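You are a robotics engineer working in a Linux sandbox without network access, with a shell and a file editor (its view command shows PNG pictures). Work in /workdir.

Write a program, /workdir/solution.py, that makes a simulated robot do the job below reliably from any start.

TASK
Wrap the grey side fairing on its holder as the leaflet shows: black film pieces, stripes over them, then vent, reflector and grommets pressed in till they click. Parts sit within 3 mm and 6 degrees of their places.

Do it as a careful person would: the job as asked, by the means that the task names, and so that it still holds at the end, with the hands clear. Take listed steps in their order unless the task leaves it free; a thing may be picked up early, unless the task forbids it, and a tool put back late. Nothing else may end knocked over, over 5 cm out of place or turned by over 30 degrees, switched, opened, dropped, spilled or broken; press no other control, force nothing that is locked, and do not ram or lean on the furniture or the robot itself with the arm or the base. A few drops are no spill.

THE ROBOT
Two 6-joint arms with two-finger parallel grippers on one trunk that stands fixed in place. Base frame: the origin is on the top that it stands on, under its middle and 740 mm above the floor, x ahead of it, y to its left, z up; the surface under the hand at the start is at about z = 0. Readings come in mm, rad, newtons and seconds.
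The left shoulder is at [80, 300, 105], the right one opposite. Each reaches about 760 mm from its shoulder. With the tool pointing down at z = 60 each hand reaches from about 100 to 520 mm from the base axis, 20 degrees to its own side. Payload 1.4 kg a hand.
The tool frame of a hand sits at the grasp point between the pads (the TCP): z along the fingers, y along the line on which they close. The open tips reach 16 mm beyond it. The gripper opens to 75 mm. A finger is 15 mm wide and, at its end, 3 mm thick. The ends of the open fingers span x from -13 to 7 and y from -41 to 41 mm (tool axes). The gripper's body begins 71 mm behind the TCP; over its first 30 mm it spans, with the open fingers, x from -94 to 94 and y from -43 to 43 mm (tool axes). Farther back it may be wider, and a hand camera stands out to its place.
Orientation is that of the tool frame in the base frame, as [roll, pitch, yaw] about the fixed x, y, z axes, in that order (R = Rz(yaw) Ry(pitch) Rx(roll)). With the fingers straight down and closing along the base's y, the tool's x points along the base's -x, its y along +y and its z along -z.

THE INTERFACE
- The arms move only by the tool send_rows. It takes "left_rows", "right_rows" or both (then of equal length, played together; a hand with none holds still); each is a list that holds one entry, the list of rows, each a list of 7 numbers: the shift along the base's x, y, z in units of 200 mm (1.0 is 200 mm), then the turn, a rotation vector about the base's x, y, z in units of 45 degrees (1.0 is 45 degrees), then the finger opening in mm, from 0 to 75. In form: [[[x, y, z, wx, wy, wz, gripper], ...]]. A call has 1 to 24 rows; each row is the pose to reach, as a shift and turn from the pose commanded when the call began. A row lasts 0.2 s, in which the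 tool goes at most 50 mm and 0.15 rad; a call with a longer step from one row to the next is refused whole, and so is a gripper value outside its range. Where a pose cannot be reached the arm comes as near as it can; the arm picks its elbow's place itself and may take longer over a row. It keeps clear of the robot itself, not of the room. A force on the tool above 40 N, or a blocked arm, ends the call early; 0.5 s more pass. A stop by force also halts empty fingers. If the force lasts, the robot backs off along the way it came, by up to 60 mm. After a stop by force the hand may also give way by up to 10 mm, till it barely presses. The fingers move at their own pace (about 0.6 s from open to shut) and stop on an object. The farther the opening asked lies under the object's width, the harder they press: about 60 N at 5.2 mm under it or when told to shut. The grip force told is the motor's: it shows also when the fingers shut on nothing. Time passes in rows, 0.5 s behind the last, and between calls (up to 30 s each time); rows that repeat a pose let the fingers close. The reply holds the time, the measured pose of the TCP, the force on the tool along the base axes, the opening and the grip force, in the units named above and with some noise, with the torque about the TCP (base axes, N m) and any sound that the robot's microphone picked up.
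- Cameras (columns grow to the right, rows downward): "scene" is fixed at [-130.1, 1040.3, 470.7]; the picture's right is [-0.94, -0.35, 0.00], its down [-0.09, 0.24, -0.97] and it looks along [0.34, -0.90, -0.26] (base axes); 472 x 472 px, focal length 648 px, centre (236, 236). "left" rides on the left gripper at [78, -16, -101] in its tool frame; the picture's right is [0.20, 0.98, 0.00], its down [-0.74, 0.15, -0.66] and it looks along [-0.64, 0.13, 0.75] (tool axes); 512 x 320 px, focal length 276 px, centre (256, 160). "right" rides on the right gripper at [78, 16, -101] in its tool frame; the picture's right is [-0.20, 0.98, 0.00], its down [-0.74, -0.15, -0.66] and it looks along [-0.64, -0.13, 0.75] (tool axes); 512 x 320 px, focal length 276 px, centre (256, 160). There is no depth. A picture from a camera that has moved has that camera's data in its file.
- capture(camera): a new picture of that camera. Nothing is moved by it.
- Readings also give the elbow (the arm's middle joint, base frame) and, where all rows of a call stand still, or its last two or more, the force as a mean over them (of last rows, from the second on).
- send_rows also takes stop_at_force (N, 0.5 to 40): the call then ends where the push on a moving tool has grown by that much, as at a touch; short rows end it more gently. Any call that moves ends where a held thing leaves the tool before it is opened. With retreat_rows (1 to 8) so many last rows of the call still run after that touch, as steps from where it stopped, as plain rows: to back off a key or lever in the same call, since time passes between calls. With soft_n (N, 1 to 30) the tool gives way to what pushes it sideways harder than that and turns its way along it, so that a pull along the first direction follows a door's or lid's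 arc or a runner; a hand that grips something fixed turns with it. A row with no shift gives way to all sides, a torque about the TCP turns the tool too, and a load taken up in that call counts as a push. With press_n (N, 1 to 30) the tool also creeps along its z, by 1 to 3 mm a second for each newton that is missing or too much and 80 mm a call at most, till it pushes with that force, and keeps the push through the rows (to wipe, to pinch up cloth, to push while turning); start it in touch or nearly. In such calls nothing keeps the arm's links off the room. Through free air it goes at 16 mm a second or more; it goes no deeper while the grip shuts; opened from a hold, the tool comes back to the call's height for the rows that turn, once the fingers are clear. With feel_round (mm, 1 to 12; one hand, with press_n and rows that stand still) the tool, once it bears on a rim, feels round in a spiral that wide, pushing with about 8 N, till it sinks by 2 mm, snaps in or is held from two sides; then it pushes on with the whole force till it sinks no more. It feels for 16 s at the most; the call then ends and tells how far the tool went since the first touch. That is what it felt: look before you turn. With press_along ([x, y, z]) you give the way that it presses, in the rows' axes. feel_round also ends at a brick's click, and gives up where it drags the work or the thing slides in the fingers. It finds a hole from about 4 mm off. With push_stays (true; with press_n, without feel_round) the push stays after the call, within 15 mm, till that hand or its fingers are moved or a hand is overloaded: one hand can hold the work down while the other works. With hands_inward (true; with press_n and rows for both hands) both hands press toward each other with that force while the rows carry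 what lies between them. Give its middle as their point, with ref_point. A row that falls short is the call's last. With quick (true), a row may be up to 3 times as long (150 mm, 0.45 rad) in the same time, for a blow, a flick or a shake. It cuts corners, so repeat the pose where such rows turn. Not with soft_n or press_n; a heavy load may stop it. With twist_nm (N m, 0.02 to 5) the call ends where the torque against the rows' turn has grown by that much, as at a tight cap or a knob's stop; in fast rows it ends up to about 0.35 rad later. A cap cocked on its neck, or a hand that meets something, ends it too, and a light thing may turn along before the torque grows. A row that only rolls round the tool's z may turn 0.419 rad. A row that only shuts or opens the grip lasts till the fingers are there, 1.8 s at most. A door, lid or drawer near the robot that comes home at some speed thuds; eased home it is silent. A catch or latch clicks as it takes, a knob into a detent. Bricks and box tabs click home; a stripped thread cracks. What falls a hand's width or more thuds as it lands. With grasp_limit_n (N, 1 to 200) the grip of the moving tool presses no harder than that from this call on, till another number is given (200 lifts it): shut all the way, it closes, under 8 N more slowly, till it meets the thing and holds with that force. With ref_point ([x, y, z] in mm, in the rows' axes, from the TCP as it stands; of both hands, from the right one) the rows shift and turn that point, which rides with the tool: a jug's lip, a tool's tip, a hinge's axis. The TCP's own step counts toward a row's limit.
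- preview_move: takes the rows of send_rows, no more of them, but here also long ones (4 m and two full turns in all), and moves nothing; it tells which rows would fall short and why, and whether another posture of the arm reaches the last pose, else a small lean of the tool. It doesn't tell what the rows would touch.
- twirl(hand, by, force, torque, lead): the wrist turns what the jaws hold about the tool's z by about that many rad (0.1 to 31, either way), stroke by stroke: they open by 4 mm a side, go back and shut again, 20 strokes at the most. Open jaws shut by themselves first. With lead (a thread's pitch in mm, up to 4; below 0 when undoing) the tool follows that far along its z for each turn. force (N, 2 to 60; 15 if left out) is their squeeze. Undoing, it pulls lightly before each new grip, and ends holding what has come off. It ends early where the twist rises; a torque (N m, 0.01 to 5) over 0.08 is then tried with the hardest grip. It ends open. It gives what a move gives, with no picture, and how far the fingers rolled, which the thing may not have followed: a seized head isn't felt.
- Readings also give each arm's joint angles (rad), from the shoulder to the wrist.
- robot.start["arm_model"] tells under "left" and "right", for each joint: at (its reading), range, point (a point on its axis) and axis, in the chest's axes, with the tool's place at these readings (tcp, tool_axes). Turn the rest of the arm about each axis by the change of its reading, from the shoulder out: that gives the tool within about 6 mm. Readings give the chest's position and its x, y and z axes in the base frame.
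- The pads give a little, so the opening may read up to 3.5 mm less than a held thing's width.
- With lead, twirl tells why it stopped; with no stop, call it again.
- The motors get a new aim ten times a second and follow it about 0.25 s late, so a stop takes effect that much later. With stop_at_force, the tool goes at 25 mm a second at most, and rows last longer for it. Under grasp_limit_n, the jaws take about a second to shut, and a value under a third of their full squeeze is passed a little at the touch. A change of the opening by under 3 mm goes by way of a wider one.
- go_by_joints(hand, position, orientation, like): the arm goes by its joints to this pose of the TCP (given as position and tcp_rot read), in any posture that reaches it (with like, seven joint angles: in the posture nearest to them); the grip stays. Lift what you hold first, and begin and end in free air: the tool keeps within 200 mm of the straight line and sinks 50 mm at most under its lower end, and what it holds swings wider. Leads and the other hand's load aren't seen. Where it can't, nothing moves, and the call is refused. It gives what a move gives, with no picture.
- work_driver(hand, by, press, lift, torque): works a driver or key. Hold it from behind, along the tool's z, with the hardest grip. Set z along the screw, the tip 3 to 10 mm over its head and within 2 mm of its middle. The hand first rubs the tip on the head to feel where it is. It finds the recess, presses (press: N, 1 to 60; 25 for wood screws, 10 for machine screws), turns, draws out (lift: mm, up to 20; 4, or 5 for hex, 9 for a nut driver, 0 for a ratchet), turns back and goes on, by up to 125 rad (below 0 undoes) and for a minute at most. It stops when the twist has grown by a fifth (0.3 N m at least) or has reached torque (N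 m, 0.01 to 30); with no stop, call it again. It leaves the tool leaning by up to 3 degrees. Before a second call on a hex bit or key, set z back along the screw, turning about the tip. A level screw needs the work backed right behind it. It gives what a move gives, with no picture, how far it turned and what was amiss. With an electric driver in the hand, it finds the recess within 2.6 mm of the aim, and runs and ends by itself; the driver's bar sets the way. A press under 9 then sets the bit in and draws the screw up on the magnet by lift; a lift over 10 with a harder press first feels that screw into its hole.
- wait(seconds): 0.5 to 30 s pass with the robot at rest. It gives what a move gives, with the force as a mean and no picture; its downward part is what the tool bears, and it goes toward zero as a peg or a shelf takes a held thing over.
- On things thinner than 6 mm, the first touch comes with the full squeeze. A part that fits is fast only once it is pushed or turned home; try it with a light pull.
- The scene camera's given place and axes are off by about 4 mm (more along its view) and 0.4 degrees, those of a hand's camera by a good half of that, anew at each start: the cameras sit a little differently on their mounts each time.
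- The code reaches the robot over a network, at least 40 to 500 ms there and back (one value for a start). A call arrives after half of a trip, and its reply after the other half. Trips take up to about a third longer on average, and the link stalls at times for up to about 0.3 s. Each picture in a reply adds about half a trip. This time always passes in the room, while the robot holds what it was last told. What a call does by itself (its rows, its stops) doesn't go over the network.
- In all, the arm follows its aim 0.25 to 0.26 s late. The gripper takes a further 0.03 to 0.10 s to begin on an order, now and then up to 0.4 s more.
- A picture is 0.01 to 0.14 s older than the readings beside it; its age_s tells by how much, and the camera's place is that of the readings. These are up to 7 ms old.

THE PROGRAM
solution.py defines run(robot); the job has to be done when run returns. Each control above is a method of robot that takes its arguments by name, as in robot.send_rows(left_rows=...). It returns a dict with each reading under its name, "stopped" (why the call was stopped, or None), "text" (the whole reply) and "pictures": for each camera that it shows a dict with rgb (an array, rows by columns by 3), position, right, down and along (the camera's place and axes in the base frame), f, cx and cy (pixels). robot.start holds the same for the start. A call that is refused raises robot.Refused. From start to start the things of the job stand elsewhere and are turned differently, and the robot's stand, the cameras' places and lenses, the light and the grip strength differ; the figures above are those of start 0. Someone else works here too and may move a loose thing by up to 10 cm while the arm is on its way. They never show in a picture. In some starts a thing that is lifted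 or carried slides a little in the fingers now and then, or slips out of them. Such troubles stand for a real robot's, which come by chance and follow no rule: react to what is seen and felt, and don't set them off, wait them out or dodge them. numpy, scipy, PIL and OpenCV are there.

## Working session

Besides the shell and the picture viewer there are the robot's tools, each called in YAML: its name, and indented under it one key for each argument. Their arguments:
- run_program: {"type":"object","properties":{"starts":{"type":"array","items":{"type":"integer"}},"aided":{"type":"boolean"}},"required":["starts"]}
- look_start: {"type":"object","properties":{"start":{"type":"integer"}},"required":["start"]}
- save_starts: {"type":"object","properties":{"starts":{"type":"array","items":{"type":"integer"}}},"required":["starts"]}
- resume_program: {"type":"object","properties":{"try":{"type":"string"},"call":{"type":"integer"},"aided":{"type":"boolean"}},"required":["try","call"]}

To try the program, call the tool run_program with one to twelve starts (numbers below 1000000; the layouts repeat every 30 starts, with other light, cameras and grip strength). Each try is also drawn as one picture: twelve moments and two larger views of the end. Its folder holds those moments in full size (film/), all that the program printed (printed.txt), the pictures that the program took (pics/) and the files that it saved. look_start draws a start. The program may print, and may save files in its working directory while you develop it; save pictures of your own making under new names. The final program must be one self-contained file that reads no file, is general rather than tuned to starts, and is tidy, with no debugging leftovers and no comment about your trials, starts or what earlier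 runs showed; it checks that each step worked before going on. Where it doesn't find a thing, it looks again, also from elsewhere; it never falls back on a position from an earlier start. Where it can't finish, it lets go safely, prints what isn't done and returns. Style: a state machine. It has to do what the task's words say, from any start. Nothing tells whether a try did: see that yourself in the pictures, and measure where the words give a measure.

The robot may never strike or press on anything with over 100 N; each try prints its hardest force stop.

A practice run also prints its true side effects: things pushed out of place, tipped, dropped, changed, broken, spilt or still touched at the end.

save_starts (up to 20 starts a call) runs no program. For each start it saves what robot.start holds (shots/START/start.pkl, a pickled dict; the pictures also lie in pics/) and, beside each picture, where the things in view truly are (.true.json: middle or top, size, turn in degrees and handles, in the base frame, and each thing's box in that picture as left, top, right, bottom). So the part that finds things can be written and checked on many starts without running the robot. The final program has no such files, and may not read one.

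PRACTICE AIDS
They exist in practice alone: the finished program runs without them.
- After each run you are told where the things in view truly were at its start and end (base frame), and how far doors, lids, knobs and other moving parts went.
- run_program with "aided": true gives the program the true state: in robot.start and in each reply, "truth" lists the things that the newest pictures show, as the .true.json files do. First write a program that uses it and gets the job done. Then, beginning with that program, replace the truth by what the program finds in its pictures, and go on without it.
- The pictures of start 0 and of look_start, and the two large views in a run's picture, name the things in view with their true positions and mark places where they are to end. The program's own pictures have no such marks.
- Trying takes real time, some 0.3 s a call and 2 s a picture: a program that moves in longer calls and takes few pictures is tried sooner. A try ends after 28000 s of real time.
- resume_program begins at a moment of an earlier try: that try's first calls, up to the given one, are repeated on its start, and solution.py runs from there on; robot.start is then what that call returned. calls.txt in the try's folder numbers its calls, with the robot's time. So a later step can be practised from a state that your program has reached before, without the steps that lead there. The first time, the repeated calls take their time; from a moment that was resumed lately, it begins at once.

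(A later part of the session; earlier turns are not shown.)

```bash
cd /workdir; cat src/a_head.py src/b_arm.py src/c_see.py
```

```text
"""Wraps the grey side fairing: four black films, two stripes, then vent, reflector and grommets.

The job is a state machine (class Job, at the end). Everything is found with the hand cameras by
fitting shape models to edges in the pictures; the fits to the fairing also calibrate the arms.
Lengths are in mm, angles in rad, poses are 4 x 4 matrices in the base frame. A tool pose has
its origin between the fingertips.
"""
import itertools

import cv2
import numpy as np
from scipy.spatial.transform import Rotation

# ---------------------------------------------------------------------------------- geometry

X, Y, Z = np.eye(3)
deg = np.radians


def vec(*values):
    return np.array(values, float)


def norm(v):
    return np.linalg.norm(v, axis=-1)


def unit(v):
    return v / np.maximum(norm(v), 1e-9)[..., None]


def shift(p):
    p = np.asarray(p, float)
    pose = np.tile(np.eye(4), p.shape[:-1] + (1, 1))
    pose[..., :3, 3] = p
    return pose


def turn(axis, angle=1.0):
    """Pose(s) turned by angle about axis; without an angle, axis is a rotation vector."""
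    w = np.asarray(angle, float)[..., None] * axis
    pose = shift(np.zeros(w.shape))
    pose[..., :3, :3] = Rotation.from_rotvec(w.reshape(-1, 3)).as_matrix().reshape(w.shape + (3,))
    return pose


def frame(origin, x, z):
    """Pose(s) with this z axis and an x axis as near to x as can be."""
    origin, x, z = np.broadcast_arrays(origin, x, unit(z))
    y = unit(np.cross(z, x))
    pose = shift(origin)
    pose[..., :3, :3] = np.stack([np.cross(y, z), y, z], -1)
    return pose


def place(pose):
    return pose[..., :3, 3]


def rotvec(pose):
    r = pose[..., :3, :3]
    return Rotation.from_matrix(r.reshape(-1, 3, 3)).as_rotvec().reshape(r.shape[:-1])


def inv(pose):
    return np.linalg.inv(pose)


def apply(pose, points):
    """Points, given in the frame of the pose(s), in the frame outside it."""
    moved = points @ np.swapaxes(pose[..., :3, :3], -1, -2)
    return moved + (place(pose) if np.ndim(points) == 1 else place(pose)[..., None, :])


def nudge(step):
    """The small pose with this shift and rotation vector."""
    return shift(step[..., :3]) @ turn(step[..., 3:])


def step_of(pose):
    return np.concatenate([place(pose), rotvec(pose)], -1)


def spaced(a, b, spacing, least=1):
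    """Evenly spaced fractions of the way from a to b, without the start."""
    count = max(least, int(np.ceil(norm(np.subtract(b, a)) / spacing)))
    return np.arange(1, count + 1) / count


def between(a, b, fractions):
    """Poses on the straight way from pose a to pose b."""
    poses = turn(rotvec(b @ inv(a)), fractions) @ a
    poses[..., :3, 3] = place(a) + np.asarray(fractions)[..., None] * (place(b) - place(a))
    return poses


def line_through(poses):
    """Poses close together on the straight lines from the first pose through the others."""
    return np.concatenate([between(a, b, spaced(place(a), place(b), 6, 3)) for a, b in zip(poses, poses[1:])])


def grid(*axes):
    """All combinations of the values, as one flat array for each axis."""
    return [a.ravel() for a in np.meshgrid(*axes, indexing='ij')]


def corners(low, high):
    return np.array(list(itertools.product(*zip(low, high))), float)


def sides(polygon):
    return zip(polygon, np.roll(polygon, -1, 0))


class Solid:
    """A convex body, given by its planes (outward normal, offset)."""

    def __init__(self, planes):
        self.planes = np.asarray(planes, float)

    @classmethod
    def box(cls, low, high):
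        return cls(np.c_[np.vstack([np.eye(3), -np.eye(3)]), np.r_[high, np.negative(low)]])

    def at(self, pose):
        normals = self.planes[:, :3] @ pose[:3, :3].T
        return Solid(np.c_[normals, self.planes[:, 3] + normals @ place(pose)])

    def distance(self, points):
        return (points @ self.planes[:, :3].T - self.planes[:, 3]).max(-1)

    def hides(self, points, eye, slack=0.4):
        """Which points lie behind the body, seen from eye."""
        out = points @ self.planes[:, :3].T - self.planes[:, 3] + slack
        rate = (eye - points) @ self.planes[:, :3].T
        cross = -out / np.where(abs(rate) < 1e-9, 1e-9, rate)
        enter = np.where(rate < 0, cross, 0).max(-1)
        leave = np.where(rate >= 0, cross, 1).min(-1)
        return np.maximum(enter, 0) < np.minimum(leave, 1)


# --------------------------------------------------------------------------- shape of an arm

SIDE = {'left': 1, 'right': -1}
JOINT_AXES = (Z, Y, Y, Y, X, Z)
JOINT_LOW = vec(-2.58, -1.535, 0.40, -1.535, -1.535, -2.059)
JOINT_HIGH = vec(2.58, 2.059, 3.054, 1.535, 1.535, 2.059)
LINKS = np.array([(20, 0, 0), (0, 0, 264.03), (-60.03, 0, 245), (0, 0, 74.04), (0, 0, 0)], float)
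WRIST_TO_TIP = vec(44, 0, 182.28)
TIP_TO_TCP = shift([0, 0, -16])
LINK_MASSES = ((1, 1.4, (0, 0, 132)), (2, 1.0, (-30, 0, 122)), (3, 0.45, (0, 0, 37)),
               (4, 0.4, (0, 0, 0)), (5, 0.7, (15, 0, 70)))
# Balls (link, x, y, z, radius) that cover the arm behind the gripper.
ARM_BALLS = np.array([(1, 0, 0, 90, 48), (1, 0, 0, 150, 48), (1, 0, 0, 210, 52), (2, -15, 0, 0, 68),
                      (2, -60, 0, 50, 52), (2, -60, 0, 105, 44), (2, -60, 0, 155, 42),
                      (2, -60, 0, 200, 42), (3, 0, 0, 0, 50), (3, -62, 0, 66, 54),
                      (5, 0, 0, -5, 40), (5, 0, 0, 28, 38), (5, 0, 0, 60, 38)], float)
# Cuts through a finger of the shut gripper: z, then from where to where it reaches in x and in y.
FINGER = np.array([(0, -6, 5.6, 0.2, 3.1), (-21.3, -24, 5.7, 0.4, 5.4), (-51, -51, 6.3, 2.4, 16.7),
                   (-61, -66, 6, 2, 25), (-68, -90, 6, 0, 28), (-82, -93, 6, 0, 28)])
GRIPPER_BODY = ((-93, -44, -102), (5, 44, -80))


def shoulder(hand):
    return vec(60, 300 * SIDE[hand], 105)


def link_poses(hand, q):
    """Poses of the six links and, last, of the tool, for joint angles q[..., 6]."""
    poses = [shift(shoulder(hand)) @ turn(Z, q[..., 0])]
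    for joint in range(1, 6):
        poses.append(poses[-1] @ shift(LINKS[joint - 1]) @ turn(JOINT_AXES[joint], q[..., joint]))
    return poses + [poses[-1] @ shift(WRIST_TO_TIP)]


def joints_for(hand, tool):
    """Joint angles that put the tool at the pose(s); out of reach, the elbow is past its limit."""
    wrist = apply(tool, -WRIST_TO_TIP) - shoulder(hand)
    swing = np.arctan2(wrist[..., 1], wrist[..., 0])
    m = turn(Z, -swing) @ tool
    pitch = (np.arctan2(m[..., 0, 2], m[..., 2, 2]) + 1) % (2 * np.pi) - 1
    out = norm(wrist[..., :2]) - LINKS[0, 0] - LINKS[3, 2] * np.sin(pitch)
    up = wrist[..., 2] - LINKS[3, 2] * np.cos(pitch)
    upper, fore = norm(LINKS[1:3])
    bend = np.arccos(np.clip((out ** 2 + up ** 2 - upper ** 2 - fore ** 2) / (2 * upper * fore), -1, 1))
    lift = np.arctan2(out, up) - np.arctan2(fore * np.sin(bend), upper + fore * np.cos(bend))
    elbow = bend - np.arctan2(LINKS[2, 0], LINKS[2, 2])
    return np.stack([swing, lift, elbow, pitch - lift - elbow, np.arcsin(np.clip(-m[..., 1, 2], -1, 1)),
                     np.arctan2(m[..., 1, 0], m[..., 1, 1])], -1)


def joint_room(q):
    return np.minimum(q - JOINT_LOW, JOINT_HIGH - q).min(-1)


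def gravity_torques(hand, q):
    poses = link_poses(hand, q)
    torques = np.zeros(q.shape)
    for link, mass, centre in LINK_MASSES:
        centre = apply(poses[link], vec(*centre))
        for joint in range(1, link + 1):
            moment = np.cross(centre - place(poses[joint]), -9.81e-3 * mass * Z)
            torques[..., joint] += (moment * (poses[joint][..., :3, :3] @ JOINT_AXES[joint])).sum(-1)
    return torques


def finger_pieces(opening):
    """Convex pieces (their corners, tool frame) of both fingers, from the tips back."""
    pieces = []
    for sign in (1, -1):
        rings = [[(x, sign * (opening / 2 + y), z) for x in (x0, x1) for y in (y0, y1)]
                 for z, x0, x1, y0, y1 in FINGER]
        pieces += [np.array(a + b) for a, b in zip(rings, rings[1:])]
    return pieces


def gripper_balls(hand, opening):
    """Balls (x, y, z, radius; tool frame) on the gripper, with more room the farther from the tips."""
    balls = []
    for z in (0, -4, -9, -16, -25, -36, -48, -60, -68, -80):
        x0, x1, y0, y1 = (np.interp(-z, -FINGER[:, 0], column) for column in FINGER.T[1:])
        for x in np.linspace(x0, x1, 2 + int((x1 - x0) / 24)):
            balls += [(x, sign * (opening / 2 + y), z, -0.07 * z) for sign in (1, -1) for y in (y0, y1)]
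    balls += [(x, y, -92, 16) for x in (-86, -57, -29, 0) for y in (-36, 0, 36)]
    side = SIDE[hand]
    return np.array(balls + [(81, -16 * side, -122, 24), (45, -12 * side, -126, 14), (10, -6 * side, -128, 14)])


# ---------------------------------------------------------------------------------- pictures

WIDTH, HEIGHT = 512, 320
WOOD = vec(1.22, 1.04, 0.74)
# What marks an edge: weights on the rise, from inside to outside, of brightness, warmth and redness.
DARK = [(3.3, 0, 0)] * 2
BRIGHT = [(-3.3, 0, 0)] * 2
CREASE = [(9, 0, 0), (-9, 0, 0)]
GREY = [(0, 3.5, 0)] * 2
WOODEN = [(0, -3.5, 0)] * 2
FINGER_EDGE = [(3.3, 0, 0), (0, 3.5, 0)]
RED = [(0, 0, -1.5)] * 2
TEAL = [(0, 0, 1.8)] * 2
ORANGE = [(0, -1.2, 0)] * 2


def sample(image, pixels):
    """The image at pixels[n, ..., 2]."""
    flat = (pixels.reshape(len(pixels), -1, 2) - 0.5).astype(np.float32)
    values = cv2.remap(image, flat[..., 0], flat[..., 1], cv2.INTER_LINEAR, borderMode=cv2.BORDER_REPLICATE)
    return values.reshape(pixels.shape[:-1] + image.shape[2:])


def fill(image, polygon, value=1):
    points = np.round((np.clip(polygon, -4000, 4000) - 0.5) * 8).astype(np.int32)
    cv2.fillConvexPoly(image, cv2.convexHull(points), value, cv2.LINE_8, 3)


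def wood_colour(rgb):
    """Colour of the bench in this picture, or None if too little of it shows."""
    pixels = cv2.blur(rgb, (3, 3))[::3, ::3].reshape(-1, 3) + 3.0
    warm, red = np.log(pixels[:, 0] / pixels[:, 2]), np.log(pixels[:, 0] / pixels[:, 1])
    wood = (warm > 0.34) & (warm < 0.75) & (red > 0.08) & (red < 0.36) & (pixels[:, 1] > 30)
    return np.median(pixels[wood], 0) if wood.mean() > 0.05 else None


class View:
    """A picture as brightness (the bench is 1), warmth and redness, with its camera's pose."""

    def __init__(self, rgb, wood, focal, camera):
        r, g, b = cv2.split((rgb * (WOOD / wood)).astype(np.float32))
        self.layers = np.dstack([(r + g + b) / 3, cv2.GaussianBlur(r - b, (0, 0), 0.6),
                                 cv2.GaussianBlur(r - g, (0, 0), 0.6)])
        self.focal, self.camera = focal, camera
        self.covered = np.zeros((HEIGHT, WIDTH), np.uint8)

    @property
    def eye(self):
        return place(self.camera)

    def depth(self, points):
        return (points - self.eye) @ self.camera[:3, 2]

    def project(self, points):
        p = (points - self.eye) @ self.camera[:3, :3]
        return p[..., :2] / np.maximum(p[..., 2:], 1) * self.focal + (WIDTH / 2, HEIGHT / 2)

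    def ray(self, pixels):
        flat = (pixels - vec(WIDTH / 2, HEIGHT / 2)) / self.focal
        return unit(flat @ self.camera[:3, :2].T + self.camera[:3, 2])

    def on_level(self, pixels, z):
        ray = self.ray(pixels)
        return self.eye + ray * (z - self.eye[2]) / np.minimum(ray[..., 2:], -1e-3)

    def shows(self, points, border=3):
        """Which points are in the picture and not behind the robot."""
        pixels = self.project(points)
        inside = ((pixels > border) & (pixels < (WIDTH - border, HEIGHT - border))).all(-1)
        column, row = np.moveaxis(np.where(inside[..., None], pixels, 0).astype(int), -1, 0)
        return inside & (self.depth(points) > 20) & (self.covered[row, column] == 0)

    def cover(self, pieces, grow):
        mask = np.zeros_like(self.covered)
        for piece in pieces:
            if self.depth(piece).max() > 10:
                fill(mask, self.project(piece))
        self.covered |= cv2.dilate(mask, np.ones((2 * grow + 1,) * 2, np.uint8))

    def colours(self, pixels=None):
        """Brightness, and warmth and redness relative to it, at the pixels or in the whole picture."""
        smooth = cv2.GaussianBlur(self.layers, (0, 0), 0.8)
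        light, warm, red = np.moveaxis(smooth if pixels is None else sample(smooth, pixels), -1, 0)
        return light, warm / (light + 0.1), red / (light + 0.1)


class Edges:
    """Points on a model's edges, each with its direction, the way out and the kind of its contrast."""

    def __init__(self, points, along, outward, kinds):
        self.points, self.along, self.outward = points, along, outward
        self.kinds = np.broadcast_to(kinds, (len(points), 2, 3))

    def __getitem__(self, chosen):
        return Edges(self.points[chosen], self.along[chosen], self.outward[chosen], self.kinds[chosen])

    def __len__(self):
        return len(self.points)

    @classmethod
    def join(cls, several):
        return cls(*(np.concatenate([getattr(e, name) for e in several])
                     for name in ('points', 'along', 'outward', 'kinds')))

    @classmethod
    def line(cls, a, b, kind, spacing, up=Z):
        """The edge from a to b of a face that lies on its left."""
        t = spaced(a, b, spacing, 2)[:-1, None]
        along = np.tile(unit(b - a), (len(t), 1))
        return cls(a + t * (b - a), along, unit(np.cross(along, up)), kind)

    @classmethod
    def polygon(cls, points, kind, spacing, up=Z):
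        return cls.join([cls.line(a, b, kind, spacing, up) for a, b in sides(points)])

    @classmethod
    def circle(cls, centre, radius, kind, count=12):
        outward = apply(turn(Z, np.arange(count) * 2 * np.pi / count), X)
        return cls(centre + radius * outward, np.cross(Z, outward), outward, kind)

    @classmethod
    def outline(cls, pieces, kinds, view, pose, spacing=2.5):
        """The silhouette of convex pieces at that pose, a point every few pixels."""
        flat = [view.project(apply(pose, piece)) for piece in pieces]
        hulls = [cv2.convexHull(u.astype(np.float32), returnPoints=False)[:, 0] for u in flat]
        eye = apply(inv(pose), view.eye)
        found = []
        for piece, u, hull, kind in zip(pieces, flat, hulls, kinds):
            following = np.roll(hull, -1)
            ends = np.r_[0, np.cumsum(norm(u[following] - u[hull]))]
            at = np.arange(spacing / 2, min(ends[-1], 3000), spacing)
            k = np.searchsorted(ends, at) - 1
            a, b = piece[hull[k]], piece[following[k]]
            points = a + ((at - ends[k]) / np.diff(ends)[k])[:, None] * (b - a)
            found.append(cls(points, unit(b - a), unit(np.cross(b - a, points - eye)), kind))
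        edges = cls.join(found)
        pixel = np.median(norm(edges.points - eye)) / view.focal
        probe = view.project(apply(pose, edges.points + 1.5 * pixel * edges.outward))
        free = np.ones(len(edges), bool)
        for u, hull in zip(flat, hulls):
            a, side = u[hull], u[np.roll(hull, -1)] - u[hull]
            off = probe[:, None] - a
            free &= (side[:, 0] * off[..., 1] - side[:, 1] * off[..., 0]).min(1) < 0
        return edges[free]

    def at(self, pose):
        r = pose[:3, :3].T
        return Edges(apply(pose, self.points), self.along @ r, self.outward @ r, self.kinds)

    def facing(self, eye):
        return (unit(eye - self.points) * self.outward).sum(-1)


def search_edges(view, edges, reach):
    """Looks across each edge for its contrast: the edge's normal in the picture, how many pixels
    out the contrast lies, and whether it was found."""
    pixels = view.project(edges.points)
    along = unit(view.project(edges.points + 0.5 * edges.along) - pixels)
    normal = along[:, ::-1] * (1, -1)
    normal *= np.sign(((view.project(edges.points + 0.5 * edges.outward) - pixels) * normal).sum(1))[:, None]
    offsets = np.arange(-reach - 1.5, reach + 1.6, 0.5)
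    spots = pixels[:, None] + offsets[:, None] * normal[:, None]
    profile = sample(view.layers, spots[:, :, None] + vec(-1, 0, 1)[:, None] * along[:, None, None]).mean(2)
    rise, offsets = profile[:, 4:] - profile[:, :-4], offsets[2:-2]
    score = np.einsum('nsc,nkc->nsk', rise, edges.kinds).max(-1)
    contrast = score / (0.5 * (profile[:, 4:, 0] + profile[:, :-4, 0]) + 0.15)
    peak = (score[:, 1:-1] >= score[:, :-2]) & (score[:, 1:-1] >= score[:, 2:])
    liking = np.minimum(contrast, 1.2 + 0.2 * contrast) * np.exp(-0.5 * (offsets / reach) ** 2)
    best = np.argmax(liking[:, 1:-1] * peak, 1) + 1
    rows = np.arange(len(best))
    before, here, after = (score[rows, best + k] for k in (-1, 0, 1))
    fine = 0.25 * (before - after) / np.minimum(before - 2 * here + after, -1e-6)
    return normal, offsets[best] + np.clip(fine, -0.5, 0.5), peak[rows, best - 1] & (contrast[rows, best] > 0.35)


class Fit:
    """Fits a model's pose to the edges in some views.

    edges_in(view, pose) gives the edges, in the model's frame, that the view should show. spread is
    how far the pose may stray from the first guess (shift and turn, model axes), and reaches are
    the search widths in pixels, one for each round.
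    """

    def __init__(self, views, edges_in, pose, spread, reaches):
        guess, prior = pose, np.diag(1 / np.square(spread))
        self.pose, self.seen, self.found, self.info = pose, 0, 0, np.zeros((6, 6))
        for reach in reaches:
            rows = [self._measure(view, edges_in(view, self.pose), reach) for view in views]
            slopes, misses, found = (np.concatenate(column) for column in zip(*rows))
            strayed, step = step_of(inv(guess) @ self.pose), np.zeros(6)
            for scale in (reach / 2, reach / 3, reach / 5, reach / 5):
                weights = found / (1 + ((misses - slopes @ step) / scale) ** 2) / max(0.6, reach / 3) ** 2
                self.info = (slopes.T * weights) @ slopes
                step = np.linalg.solve(self.info + prior, slopes.T @ (weights * misses) - prior @ strayed)
            self.pose = self.pose @ nudge(step)
            self.seen, self.found = len(found), int((found & (abs(misses - slopes @ step) < 1)).sum())
        self.share = self.found / max(self.seen, 1)

    def _measure(self, view, edges, reach):
        edges = edges[view.shows(apply(self.pose, edges.points))]
        if not len(edges):
            return np.zeros((0, 6)), np.zeros(0), np.zeros(0, bool)
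        placed = edges.at(self.pose)
        normal, misses, found = search_edges(view, placed, reach)
        pixels = view.project(placed.points)
        slope = np.stack([((view.project(placed.points + 0.1 * axis) - pixels) * normal).sum(1) / 0.1
                          for axis in self.pose[:3, :3].T], 1)
        return np.c_[slope, np.cross(edges.points, slope)], misses, found


def match_plan(view, z, low, high, evidence, pattern, headings, cell=4.0):
    """Finds a pattern on the level z within an area: its best pose and how well it matches.

    evidence(light, warm, red) rates the picture's colours; pattern holds (polygon, weight) pairs,
    each drawn over the ones before it.
    """
    x, y = np.meshgrid(np.arange(low[0], high[0], cell), np.arange(low[1], high[1], cell))
    points = np.dstack([x, y, np.full(x.shape, z)])
    plan = (evidence(*view.colours(view.project(points))) * view.shows(points)).astype(np.float32)
    half = int(max(norm(polygon[:, :2]).max() for polygon, _ in pattern) / cell) + 1
    best = (None, -np.inf)
    for heading in headings:
        kernel = np.zeros((2 * half + 1,) * 2, np.float32)
        for polygon, weight in pattern:
            fill(kernel, apply(turn(Z, heading), polygon)[:, :2] / cell + half + 0.5, weight)
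        score = cv2.filter2D(plan, -1, kernel / abs(kernel).sum(), borderType=cv2.BORDER_CONSTANT)
        spot = np.unravel_index(score.argmax(), score.shape)
        if score[spot] > best[1]:
            best = shift(points[spot] * (1, 1, 0)) @ turn(Z, heading), score[spot]
    return best
```

```bash
cd /workdir; cat src/d_things.py src/e_robot.py
```

```text
# ---------------------------------------------------------------------- shapes of the things

# The fairing's frame: x from nose to tail, y away from the robot, z up from the bench.
TOP = np.array([(-58.6, -13.9, 42), (43.2, -13.9, 42), (43.2, 19.8, 42), (-58.6, 19.8, 42)])
RIM = np.array([(-136.2, 9.4, 25.0), (-95.9, -38.0, 33.8), (-86.4, -49.3, 30.0), (39.6, -57.1, 27.3),
                (74.8, -39.0, 33.5), (105.5, -23.2, 25.2), (95.2, 42.8, 28.0), (77.1, 45.2, 32.9),
                (-40.5, 61.1, 27.2), (-85.9, 36.5, 36.0)])
FOOT = RIM[[0, 2, 3, 5, 6, 8]] * (1, 1, 0) + (0, 0, 13)
FACETS = {'near': np.vstack([TOP[0], RIM[1:5], TOP[1]]), 'tail': np.vstack([TOP[1], RIM[4:8], TOP[2]]),
          'far': np.vstack([TOP[2], RIM[7:], TOP[3]]), 'nose': np.vstack([TOP[3], RIM[9], RIM[:2], TOP[0]])}
SLOT = np.array([(-50.4, -3.2, 42), (7.5, -7.2, 42), (7.5, 12.7, 42), (-50.4, 8.7, 42)])
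REFLECTOR_HOLE = vec(27.35, 2.77, 42)
LUG_HOLES = np.array([(29.4, 68.3, 24.1), (122.05, 10.5, 24.1), (-52.4, -68.0, 24.1)])
TRAY = np.array([(-1, -1, 0), (1, -1, 0), (1, 1, 0), (-1, 1, 0)]) * (148, 94, 0) + (0, 0, 20)


def plane_through(polygon):
    normal = unit(np.cross(polygon, np.roll(polygon, -1, 0)).sum(0))
    return np.r_[normal, normal @ polygon.mean(0)]


def wall(a, b):
    normal = unit(np.cross(b - a, Z))
    return np.r_[normal, normal @ a]


def inset(polygon, margin):
    walls = np.array([wall(a, b) for a, b in sides(polygon)])
    return np.array([np.r_[np.linalg.solve([u[:2], v[:2]], [u[3] - margin, v[3] - margin]), 0]
                     for u, v in zip(np.roll(walls, 1, 0), walls)])


FAIRING = Solid([plane_through(face) for face in (TOP, *FACETS.values())] + [wall(a, b) for a, b in sides(FOOT)])


class Film:
    """A film piece. Its frame lies in its middle, with x pointing away from the tab.

    target is its place on the fairing, on_liner its place on its hand's liner block, and hold is
    the point of the tab that the fingertips reach.
    """

    def __init__(self, name, hand, facet, lane, kind=DARK, stripe=None):
        self.name, self.hand, self.facet, self.kind = name, hand, facet, kind
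        plane = plane_through(FACETS[facet])
        self.target = frame(FACETS[facet].mean(0), SIDE[hand] * X, plane[:3])
        if stripe is None:
            outline = inset(apply(inv(self.target), FACETS[facet]) * (1, 1, 0), 1.5)
            middle = (outline.min(0) + outline.max(0)) / 2
            self.outline, self.target = outline - middle, self.target @ shift(middle)
        else:
            x, y, length, slant = stripe
            self.target[:3, 3] = x, y, (plane[3] - plane[:2] @ (x, y)) / plane[2]
            self.outline = np.array([(u * (length - abs(slant)) / 2 + v * slant / 2, 6 * v, 0)
                                     for u, v in ((-1, -1), (1, -1), (1, 1), (-1, 1))])
        self.length = np.ptp(self.outline[:, 0])
        self.on_liner = shift([self.length / 2 - 108, lane, 70.5])
        held = 16 - self.length / 2
        self.hold = vec(held, np.mean(self.span(held - 4)), 0)

    def span(self, x):
        """From where to where in y the film reaches at x."""
        ys = [a[1] + (b[1] - a[1]) * (x - a[0]) / (b[0] - a[0]) for a, b in sides(self.outline)
              if (a[0] - x) * (b[0] - x) < 0]
        return min(ys), max(ys)


FILMS = [Film('long film', 'right', 'near', 74.2),
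         Film('tapered film', 'left', 'far', -74.2),
         Film('pointed film', 'left', 'nose', 8.2),
         Film('short film', 'right', 'tail', -5.9),
         Film('red stripe', 'left', 'far', 84.5, RED, (-5.1, 33.0, 80, -10)),
         Film('teal stripe', 'right', 'near', -84.4, TEAL, (-10.6, -27.15, 102, 10))]

# A liner block's frame: x from the edge with the tabs to the back, z up from the bench.
LINER = np.array([(-1, -1, 0), (1, -1, 0), (1, 1, 0), (-1, 1, 0)]) * (82.3, 102.5, 0) + (0, 0, 70)


# --------------------------------------------------------------------------------- the robot

SHUT, AJAR, WIDE = 0, 8, 75
# Solids that only stand for things that may be there.
VAGUE = ('unknown', 'clutter')
DEAD_BAND = deg(0.2)
# How far an arm's errors may go: joint zeros, joint sag per N m, and shift and tilt of base and camera.
ERROR_SPREAD = np.r_[deg([1.5, 2, 3, 3, 3, 4]), deg([0.001, 0.3, 0.4, 1, 1.5, 1]),
                     6, 6, 4, deg([0.6, 0.8, 0.001]), 0.01, 0.01, 0.01, deg([0.25] * 3)]


class Trouble(Exception):
    """A step did not work."""


def camera_pose(picture):
    return frame(vec(*picture['position']), vec(*picture['right']), vec(*picture['along']))


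def first_that(costs, works, limit=600):
    """Index of the cheapest candidate for which works(indices) is true, or None."""
    order = np.argsort(costs)[:limit]
    order = order[np.isfinite(costs[order])]
    for begin in range(0, len(order), 24):
        batch = order[begin:begin + 24]
        good = works(batch)
        if good.any():
            return batch[good.argmax()]
    return None


class Arm:
    """One arm. Joint angles q are always the motors' readings; tool poses are the true ones."""

    def __init__(self, robot, hand, bench):
        self.robot, self.hand, self.bench = robot, hand, bench
        self.errors = np.zeros(len(ERROR_SPREAD))
        self.other = None
        self.load = np.zeros((0, 4))
        self.take_in(robot.start)
        self.aim, self.grip = self.tcp, self.opening
        picture = robot.start['pictures'][hand]
        self.told_mount = self.mount = TIP_TO_TCP @ inv(self.tcp) @ camera_pose(picture)
        self.focal, self.wood = picture['f'], WOOD * np.median(picture['rgb'])
        self.random = np.random.default_rng(0)

    def take_in(self, reply):
        self.reply = reply
        self.tcp = shift(reply[self.hand + '_position'])
        self.tcp[:3, :3] = Rotation.from_euler('xyz', reply[self.hand + '_tcp_rot']).as_matrix()
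        self.q = joints_for(self.hand, self.tcp @ inv(TIP_TO_TCP))
        self.opening = reply[self.hand + '_opening']
        self.force = vec(*reply[self.hand + '_ft_force'])

    # Where the arm truly is.

    def _bend(self, q, errors):
        return errors[..., :6] + errors[..., 6:12] * gravity_torques(self.hand, q)

    def _base(self, errors):
        foot = shift(shoulder(self.hand) * (1, 1, 0))
        return foot @ nudge(errors[..., 12:18]) @ inv(foot)

    def links(self, q, errors=None):
        errors = self.errors if errors is None else errors
        base = self._base(errors)
        return [base @ link for link in link_poses(self.hand, q + self._bend(q, errors))]

    def camera(self, q, errors=None):
        errors = self.errors if errors is None else errors
        return self.links(q, errors)[-1] @ nudge(errors[..., 18:]) @ self.mount

    @property
    def tool(self):
        return self.links(self.q)[-1]

    def solve(self, tool):
        q = bent = joints_for(self.hand, inv(self._base(self.errors)) @ tool)
        for _ in range(3):
            q = bent - self._bend(q, self.errors)
        return q

    # What is in the way.

    def balls(self, q, opening):
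        """Centres and radii of balls that cover the arm, the gripper and what it holds."""
        links = self.links(q)
        hand = np.vstack([gripper_balls(self.hand, opening), self.load])
        centres = [apply(links[int(link)], centre)[..., None, :]
                   for link, centre in zip(ARM_BALLS[:, 0], ARM_BALLS[:, 1:4])]
        return np.concatenate(centres + [apply(links[-1], hand[:, :3])], -2), np.r_[ARM_BALLS[:, 4], hand[:, 3]]

    def room(self, q, opening=None, touching=(), alone=False):
        """How far the arm stays from everything but the named things, for each row of q."""
        centres, radii = self.balls(q, self.grip if opening is None else opening)
        room = (self.bench.distance(centres, touching) - radii).min(-1)
        wrist = slice(len(ARM_BALLS) - 4, None)
        trunk = np.concatenate([centres[:, :3], np.tile(shoulder(self.hand) - 25 * Z, (len(q), 1, 1))], 1)
        own = norm(centres[:, wrist, None] - trunk[:, None]).min(-1) - radii[wrist] - 55
        room = np.minimum(room, own.min(-1))
        if not alone:
            room = np.minimum(room, self.gap(centres, radii, *self.other.balls(self.other.q, self.other.opening)))
        return np.where(joint_room(q) > 0.012, room, -np.inf)

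    @staticmethod
    def gap(centres, radii, others, other_radii):
        squares = (centres ** 2).sum(-1)[..., None] + (others ** 2).sum(-1) - 2 * centres @ others.T
        return (np.sqrt(np.maximum(squares, 0)) - radii[:, None] - other_radii).min((-1, -2)) - 10

    def choose(self, tools, costs, margin, opening=None, touching=()):
        """The cheapest of these tool poses that is in reach and free, or None."""
        q = self.solve(tools)
        slack = joint_room(q)
        costs = np.where(slack > 0.04, costs + np.maximum(0.2 - slack, 0) * 5, np.inf)
        best = first_that(costs, lambda i: self.room(q[i], opening, touching) > margin)
        return None if best is None else tools[best]

    def route(self, goal, opening):
        """Joint angles along a free way to the goal."""
        def leg(a, b):
            return a + spaced(a, b, 0.06)[:, None] * (b - a)

        def free(q):
            from_ends = np.minimum(norm(q - self.q), norm(q - goal))
            return (self.room(q, opening) > np.minimum(least + 40 * from_ends, 12)).all()

        def passes(*stops):
            path = np.vstack([leg(a, b) for a, b in zip((self.q, *stops), (*stops, goal))])
            return path if free(path[::4]) and free(path) else None

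        ends = self.room(np.array([self.q, goal]), opening)
        least = min(ends[np.isfinite(ends)], default=0) - 1
        path = passes()
        for count, spread in ((1, 0.15), (1, 0.3), (2, 0.25), (2, 0.45), (3, 0.5)):
            if path is not None:
                break
            along = np.sort(self.random.uniform(-0.2, 1.2, (150, count)).clip(0, 1))[..., None]
            stops = self.q + along * (goal - self.q) + self.random.normal(0, spread, (150, count, 6))
            stops = stops[self.room(stops.reshape(-1, 6), opening).reshape(-1, count).min(1) > 15]
            lengths = [norm(np.diff([self.q, *s, goal], axis=0)).sum() for s in stops]
            tried = (passes(*stops[i]) for i in np.argsort(lengths)[:25])
            path = next((p for p in tried if p is not None), None)
        if path is None:
            raise Trouble(f'the {self.hand} arm finds no free way')
        return path

    # Moving.

    def _rows(self, tcps, grips):
        return [[[*map(float, (place(tcp) - place(self.aim)) / 200),
                  *map(float, rotvec(tcp @ inv(self.aim)) / deg(45)), float(np.clip(grip, 0, 75))]
                 for tcp, grip in zip(tcps, grips)]]

    def send(self, tcps, grips, **options):
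        """Plays TCP poses as the motors count them; tells whether all of them were played."""
        for begin in range(0, len(tcps), 24):
            part, part_grips = tcps[begin:begin + 24], grips[begin:begin + 24]
            reply = self.robot.send_rows(**{self.hand + '_rows': self._rows(part, part_grips)}, **options)
            self.take_in(reply)
            self.other.take_in(reply)
            self.aim, self.grip = part[-1], part_grips[-1]
            if reply['stopped'] or 'out of reach' in reply['text']:
                self.aim = self.tcp
                return False
        return True

    def follow(self, path, pace=40, grip=None, rest=0, in_air=True, **options):
        """Goes through these joint angles at pace mm a row, leading each joint by its dead band."""
        if joint_room(path).min() < 0:
            raise Trouble(f'a pose is out of reach of the {self.hand} arm')
        start = joints_for(self.hand, self.aim @ inv(TIP_TO_TCP))
        lead = np.clip(start - self.q, -DEAD_BAND, DEAD_BAND)
        path = np.vstack([start - lead, path])
        tcps = link_poses(self.hand, path)[-1] @ TIP_TO_TCP
        steps = np.maximum(norm(np.diff(place(tcps), axis=0)) / pace,
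                           norm(rotvec(tcps[1:] @ inv(tcps[:-1]))) / min(0.12, pace / 200))
        clock = np.r_[0, np.cumsum(steps + 1e-6)]
        ticks = spaced([0], clock[-1:], 1) * clock[-1]
        rows, previous = [], path[0]
        for q in np.stack([np.interp(ticks, clock, angles) for angles in path.T], 1):
            lead, previous = np.clip(lead + 3 * (q - previous), -DEAD_BAND, DEAD_BAND), q
            rows.append(q + lead)
        tcps = link_poses(self.hand, np.array(rows + rows[-1:] * rest))[-1] @ TIP_TO_TCP
        done = self.send(tcps, [self.grip if grip is None else grip] * len(tcps), **options)
        if done and in_air:
            reached = link_poses(self.hand, self.q + lead)[-1] @ TIP_TO_TCP
            self.aim = between(self.aim, reached, 0.5 if norm(place(reached) - place(self.aim)) < 6 else 1.0)
        return done

    def glide(self, *tools, **options):
        """Goes in straight lines through the tool poses."""
        return self.follow(self.solve(line_through([self.tool, *tools])), **options)

    def travel(self, tool, grip=None, **options):
        """Goes to the tool pose by a free way."""
        widest = max(self.opening, self.grip if grip is None else grip)
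        if not self.follow(self.route(self.solve(tool), widest), grip=grip, **options):
            raise Trouble(f'the {self.hand} arm was stopped on its way')

    def settle(self, tool, within, tries=4):
        """Corrects the tool's place until it is that near to the pose."""
        for _ in range(tries):
            if norm(place(self.tool) - place(tool)) < within:
                break
            self.glide(tool, pace=5, rest=2)

    def set_grip(self, grip, **options):
        self.send(np.array([self.aim] * 2), [grip] * 2, **options)

    # Looking.

    def view_of(self, picture):
        rgb = picture['rgb'].astype(np.float32)
        wood = wood_colour(rgb)
        self.wood = self.wood if wood is None else wood
        q = joints_for(self.hand, camera_pose(picture) @ inv(self.told_mount))
        view = View(rgb, self.wood, self.focal, self.camera(q))
        view.q, view.tool, view.opening = q, self.links(q)[-1], self.opening
        view.cover([apply(view.tool, p) for p in finger_pieces(self.opening) + [corners(*GRIPPER_BODY)]], 5)
        other = self.other
        view.cover([apply(other.tool, p) for p in finger_pieces(other.opening)], 5)
        centres, radii = other.balls(other.q, other.opening)
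        ball = unit(corners(-np.ones(3), np.ones(3)))
        ball = 1.1 * np.vstack([ball, np.eye(3), -np.eye(3)])
        view.cover([c + r * ball for c, r in zip(centres, radii) if r > 10], 2)
        return view

    def snap(self):
        return self.view_of(self.robot.capture(camera=self.hand)['pictures'][self.hand])

    def hides(self, points, eyes):
        """Which points this arm hides from each of the eyes."""
        centres, radii = self.balls(self.q, self.opening)
        sight = (eyes[:, None] - points)[:, :, None]
        off = centres - points[:, None]
        along = np.clip((off * sight).sum(-1) / (sight ** 2).sum(-1), 0, 1)
        return (norm(off - along[..., None] * sight) < radii + 4).any(-1)

    def viewpoint(self, points, distance, toward, grip, wrist=(0, 0), stiffness=0.3):
        """A free tool pose from which the camera, looking about toward, sees the points best."""
        target = points.mean(0)
        away, around = (a[7:] for a in grid(deg([0, 10, 20, 32, 45]), deg(np.arange(0, 360, 45))))
        axes = frame(np.zeros(3), vec(0.3, 0.9, 0.1), toward) @ turn(Z, around) @ turn(X, away)
        eyes = target - distance * axes[:, :3, 2]
        hidden = self.bench.hides(points, eyes[:, None], VAGUE) | self.other.hides(points, eyes)
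        which, roll, scale, row = grid(np.flatnonzero(hidden.mean(1) < 0.5), deg(np.arange(0, 360, 15)),
                                       (1, 0.87, 0.75, 1.2), (65, 110))
        ray = frame(np.zeros(3), X, np.c_[0 * row, row - HEIGHT / 2, 0 * row + self.focal])
        eyes = target + scale[:, None] * (eyes[which] - target)
        cameras = shift(eyes) @ axes[which] @ turn(Z, roll) @ inv(ray)
        blank = View(np.zeros((1, 1, 3)), WOOD, self.focal, self.mount)
        blank.cover(finger_pieces(grip) + [corners(*GRIPPER_BODY)], 10)
        tools = cameras @ inv(self.mount)
        missed = (hidden[which] | ~blank.shows(apply(inv(tools), points), 20)).mean(1)
        q = joints_for(self.hand, tools)
        costs = (8 * missed + away[which] / deg(20) + 6 * abs(scale - 1)
                 + stiffness * (2 * abs(q[:, 4] - wrist[0]) + abs(q[:, 5] - wrist[1])))
        return self.choose(tools, np.where(missed < 0.5, costs, np.inf), 12, grip)

    def look_at(self, points, distance, toward, grip=WIDE, **options):
        """Goes to such a viewpoint and takes a picture; None if there is none."""
        tool = self.viewpoint(points, distance, toward, grip, **options)
        if tool is None:
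            return None
        self.travel(tool, grip, rest=2)
        return self.snap()

    # Pressing.

    def rub(self, tools, normal, force, **options):
        """Presses against a surface while the tool goes through the poses, which lie just above it."""
        self.follow(self.solve(tools[:1]), rest=6, in_air=False, press_n=force,
                    press_along=self.told(-normal), **options)
        if len(tools) > 1:
            self.follow(self.solve(line_through(tools)), pace=6, rest=2, in_air=False, press_n=force,
                        press_along=self.told(-normal), **options)

    def told(self, direction):
        """A true direction at the tool as the motors count it."""
        return [float(v) for v in self.tcp[:3, :3] @ self.tool[:3, :3].T @ direction]

    def back_off(self, way):
        """Leaves a contact by this shift, wherever a press has left the arm's command."""
        goal = shift(way) @ self.tool
        for _ in range(2):
            self.aim = self.tcp
            self.glide(goal, pace=15, rest=1)
            if norm(place(self.tool) - place(goal)) < 0.4 * norm(way):
                break
        self.aim = self.tcp


class Bench:
    """What stands on the bench, as far as it is known."""

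    def __init__(self):
        self.solids = {'bench': Solid([(0, 0, 1, 0)]), 'pole': Solid.box((-200, -60, 0), (55, 60, 900)),
                       'unknown': Solid([(0, 0, 1, 125)]), 'clutter': Solid([(0, 0, 1, 24)]),
                       'back': Solid([(-0.92, 0, 0.39, -480)])}

    def distance(self, points, but=()):
        return np.min([solid.distance(points) for name, solid in self.solids.items() if name not in but], 0)

    def hides(self, points, eye, but=()):
        return np.any([solid.hides(points, eye) for name, solid in self.solids.items() if name not in but], 0)

    def set_fairing(self, pose):
        """Enters the fairing and the fixtures round its holder."""
        for name, solid in (('fairing', FAIRING), ('holder', Solid.box((-148, -94, 0), (148, 94, 20))),
                            ('back', Solid([(0, -0.87, 0.5, -220)])),
                            ('rack', Solid.box((458, -75, 0), (600, 210, 20))),
                            ('panels', Solid.box((472, -5, 0), (600, 155, 125))),
                            ('rolls', Solid.box((250, 300, 0), (700, 500, 450)))):
            self.solids[name] = solid.at(pose)

    def set_block(self, hand, pose):
        self.solids[hand + ' block'] = Solid.box((-84, -105, 0), (84, 105, 71)).at(pose)


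class Calibration:
    """Finds the errors of both arms, and where the fairing is, from all fits to the fairing."""

    def __init__(self, arms):
        self.arms, self.sightings, self.fairing = arms, {arm: [] for arm in arms}, None

    def add(self, arm, view, fit):
        noise = np.diag(np.r_[[0.6] * 3, [deg(0.2)] * 3] ** 2)
        trust = np.linalg.cholesky(np.linalg.inv(np.linalg.inv(fit.info + 1e-4 * np.eye(6)) + noise)).T
        self.sightings[arm].append((view.q, inv(fit.pose) @ view.camera, trust))
        if self.fairing is None:
            self.fairing = frame(place(fit.pose) * (1, 1, 0), fit.pose[:3, 0], Z)
        for _ in range(3):
            self._improve()

    def _improve(self):
        size = len(ERROR_SPREAD)
        spread = np.r_[ERROR_SPREAD, ERROR_SPREAD, 100, 100, 0.5]
        state = np.r_[self.arms[0].errors, self.arms[1].errors, 0, 0, 0] / spread
        normal, pull = np.eye(len(state)), -state
        for k, arm in enumerate(self.arms):
            if not self.sightings[arm]:
                continue
            q, seen, trust = map(np.array, zip(*self.sightings[arm]))
            own = np.r_[k * size + np.arange(size), -3, -2, -1]
            trials = (state[own] + 1e-4 * np.eye(size + 4, size + 3, -1))[:, None] * spread[own]
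            fairing = self.fairing @ self._slide(trials[..., size:])
            misses = step_of(seen @ inv(arm.camera(q, trials[..., :size])) @ fairing)
            misses = np.einsum('nij,tnj->tni', trust, misses)
            misses = (misses / np.sqrt(1 + norm(misses[0]) / 8)[:, None]).reshape(len(trials), -1)
            slopes = (misses[1:] - misses[0]) / 1e-4
            normal[np.ix_(own, own)] += slopes @ slopes.T
            pull[own] -= slopes @ misses[0]
        state = (state + np.linalg.solve(normal, pull)) * spread
        self.arms[0].errors, self.arms[1].errors = state[:size], state[size:-3]
        self.fairing = self.fairing @ self._slide(state[-3:])

    @staticmethod
    def _slide(step):
        return shift(step * (1, 1, 0)) @ turn(Z, step[..., 2])
```

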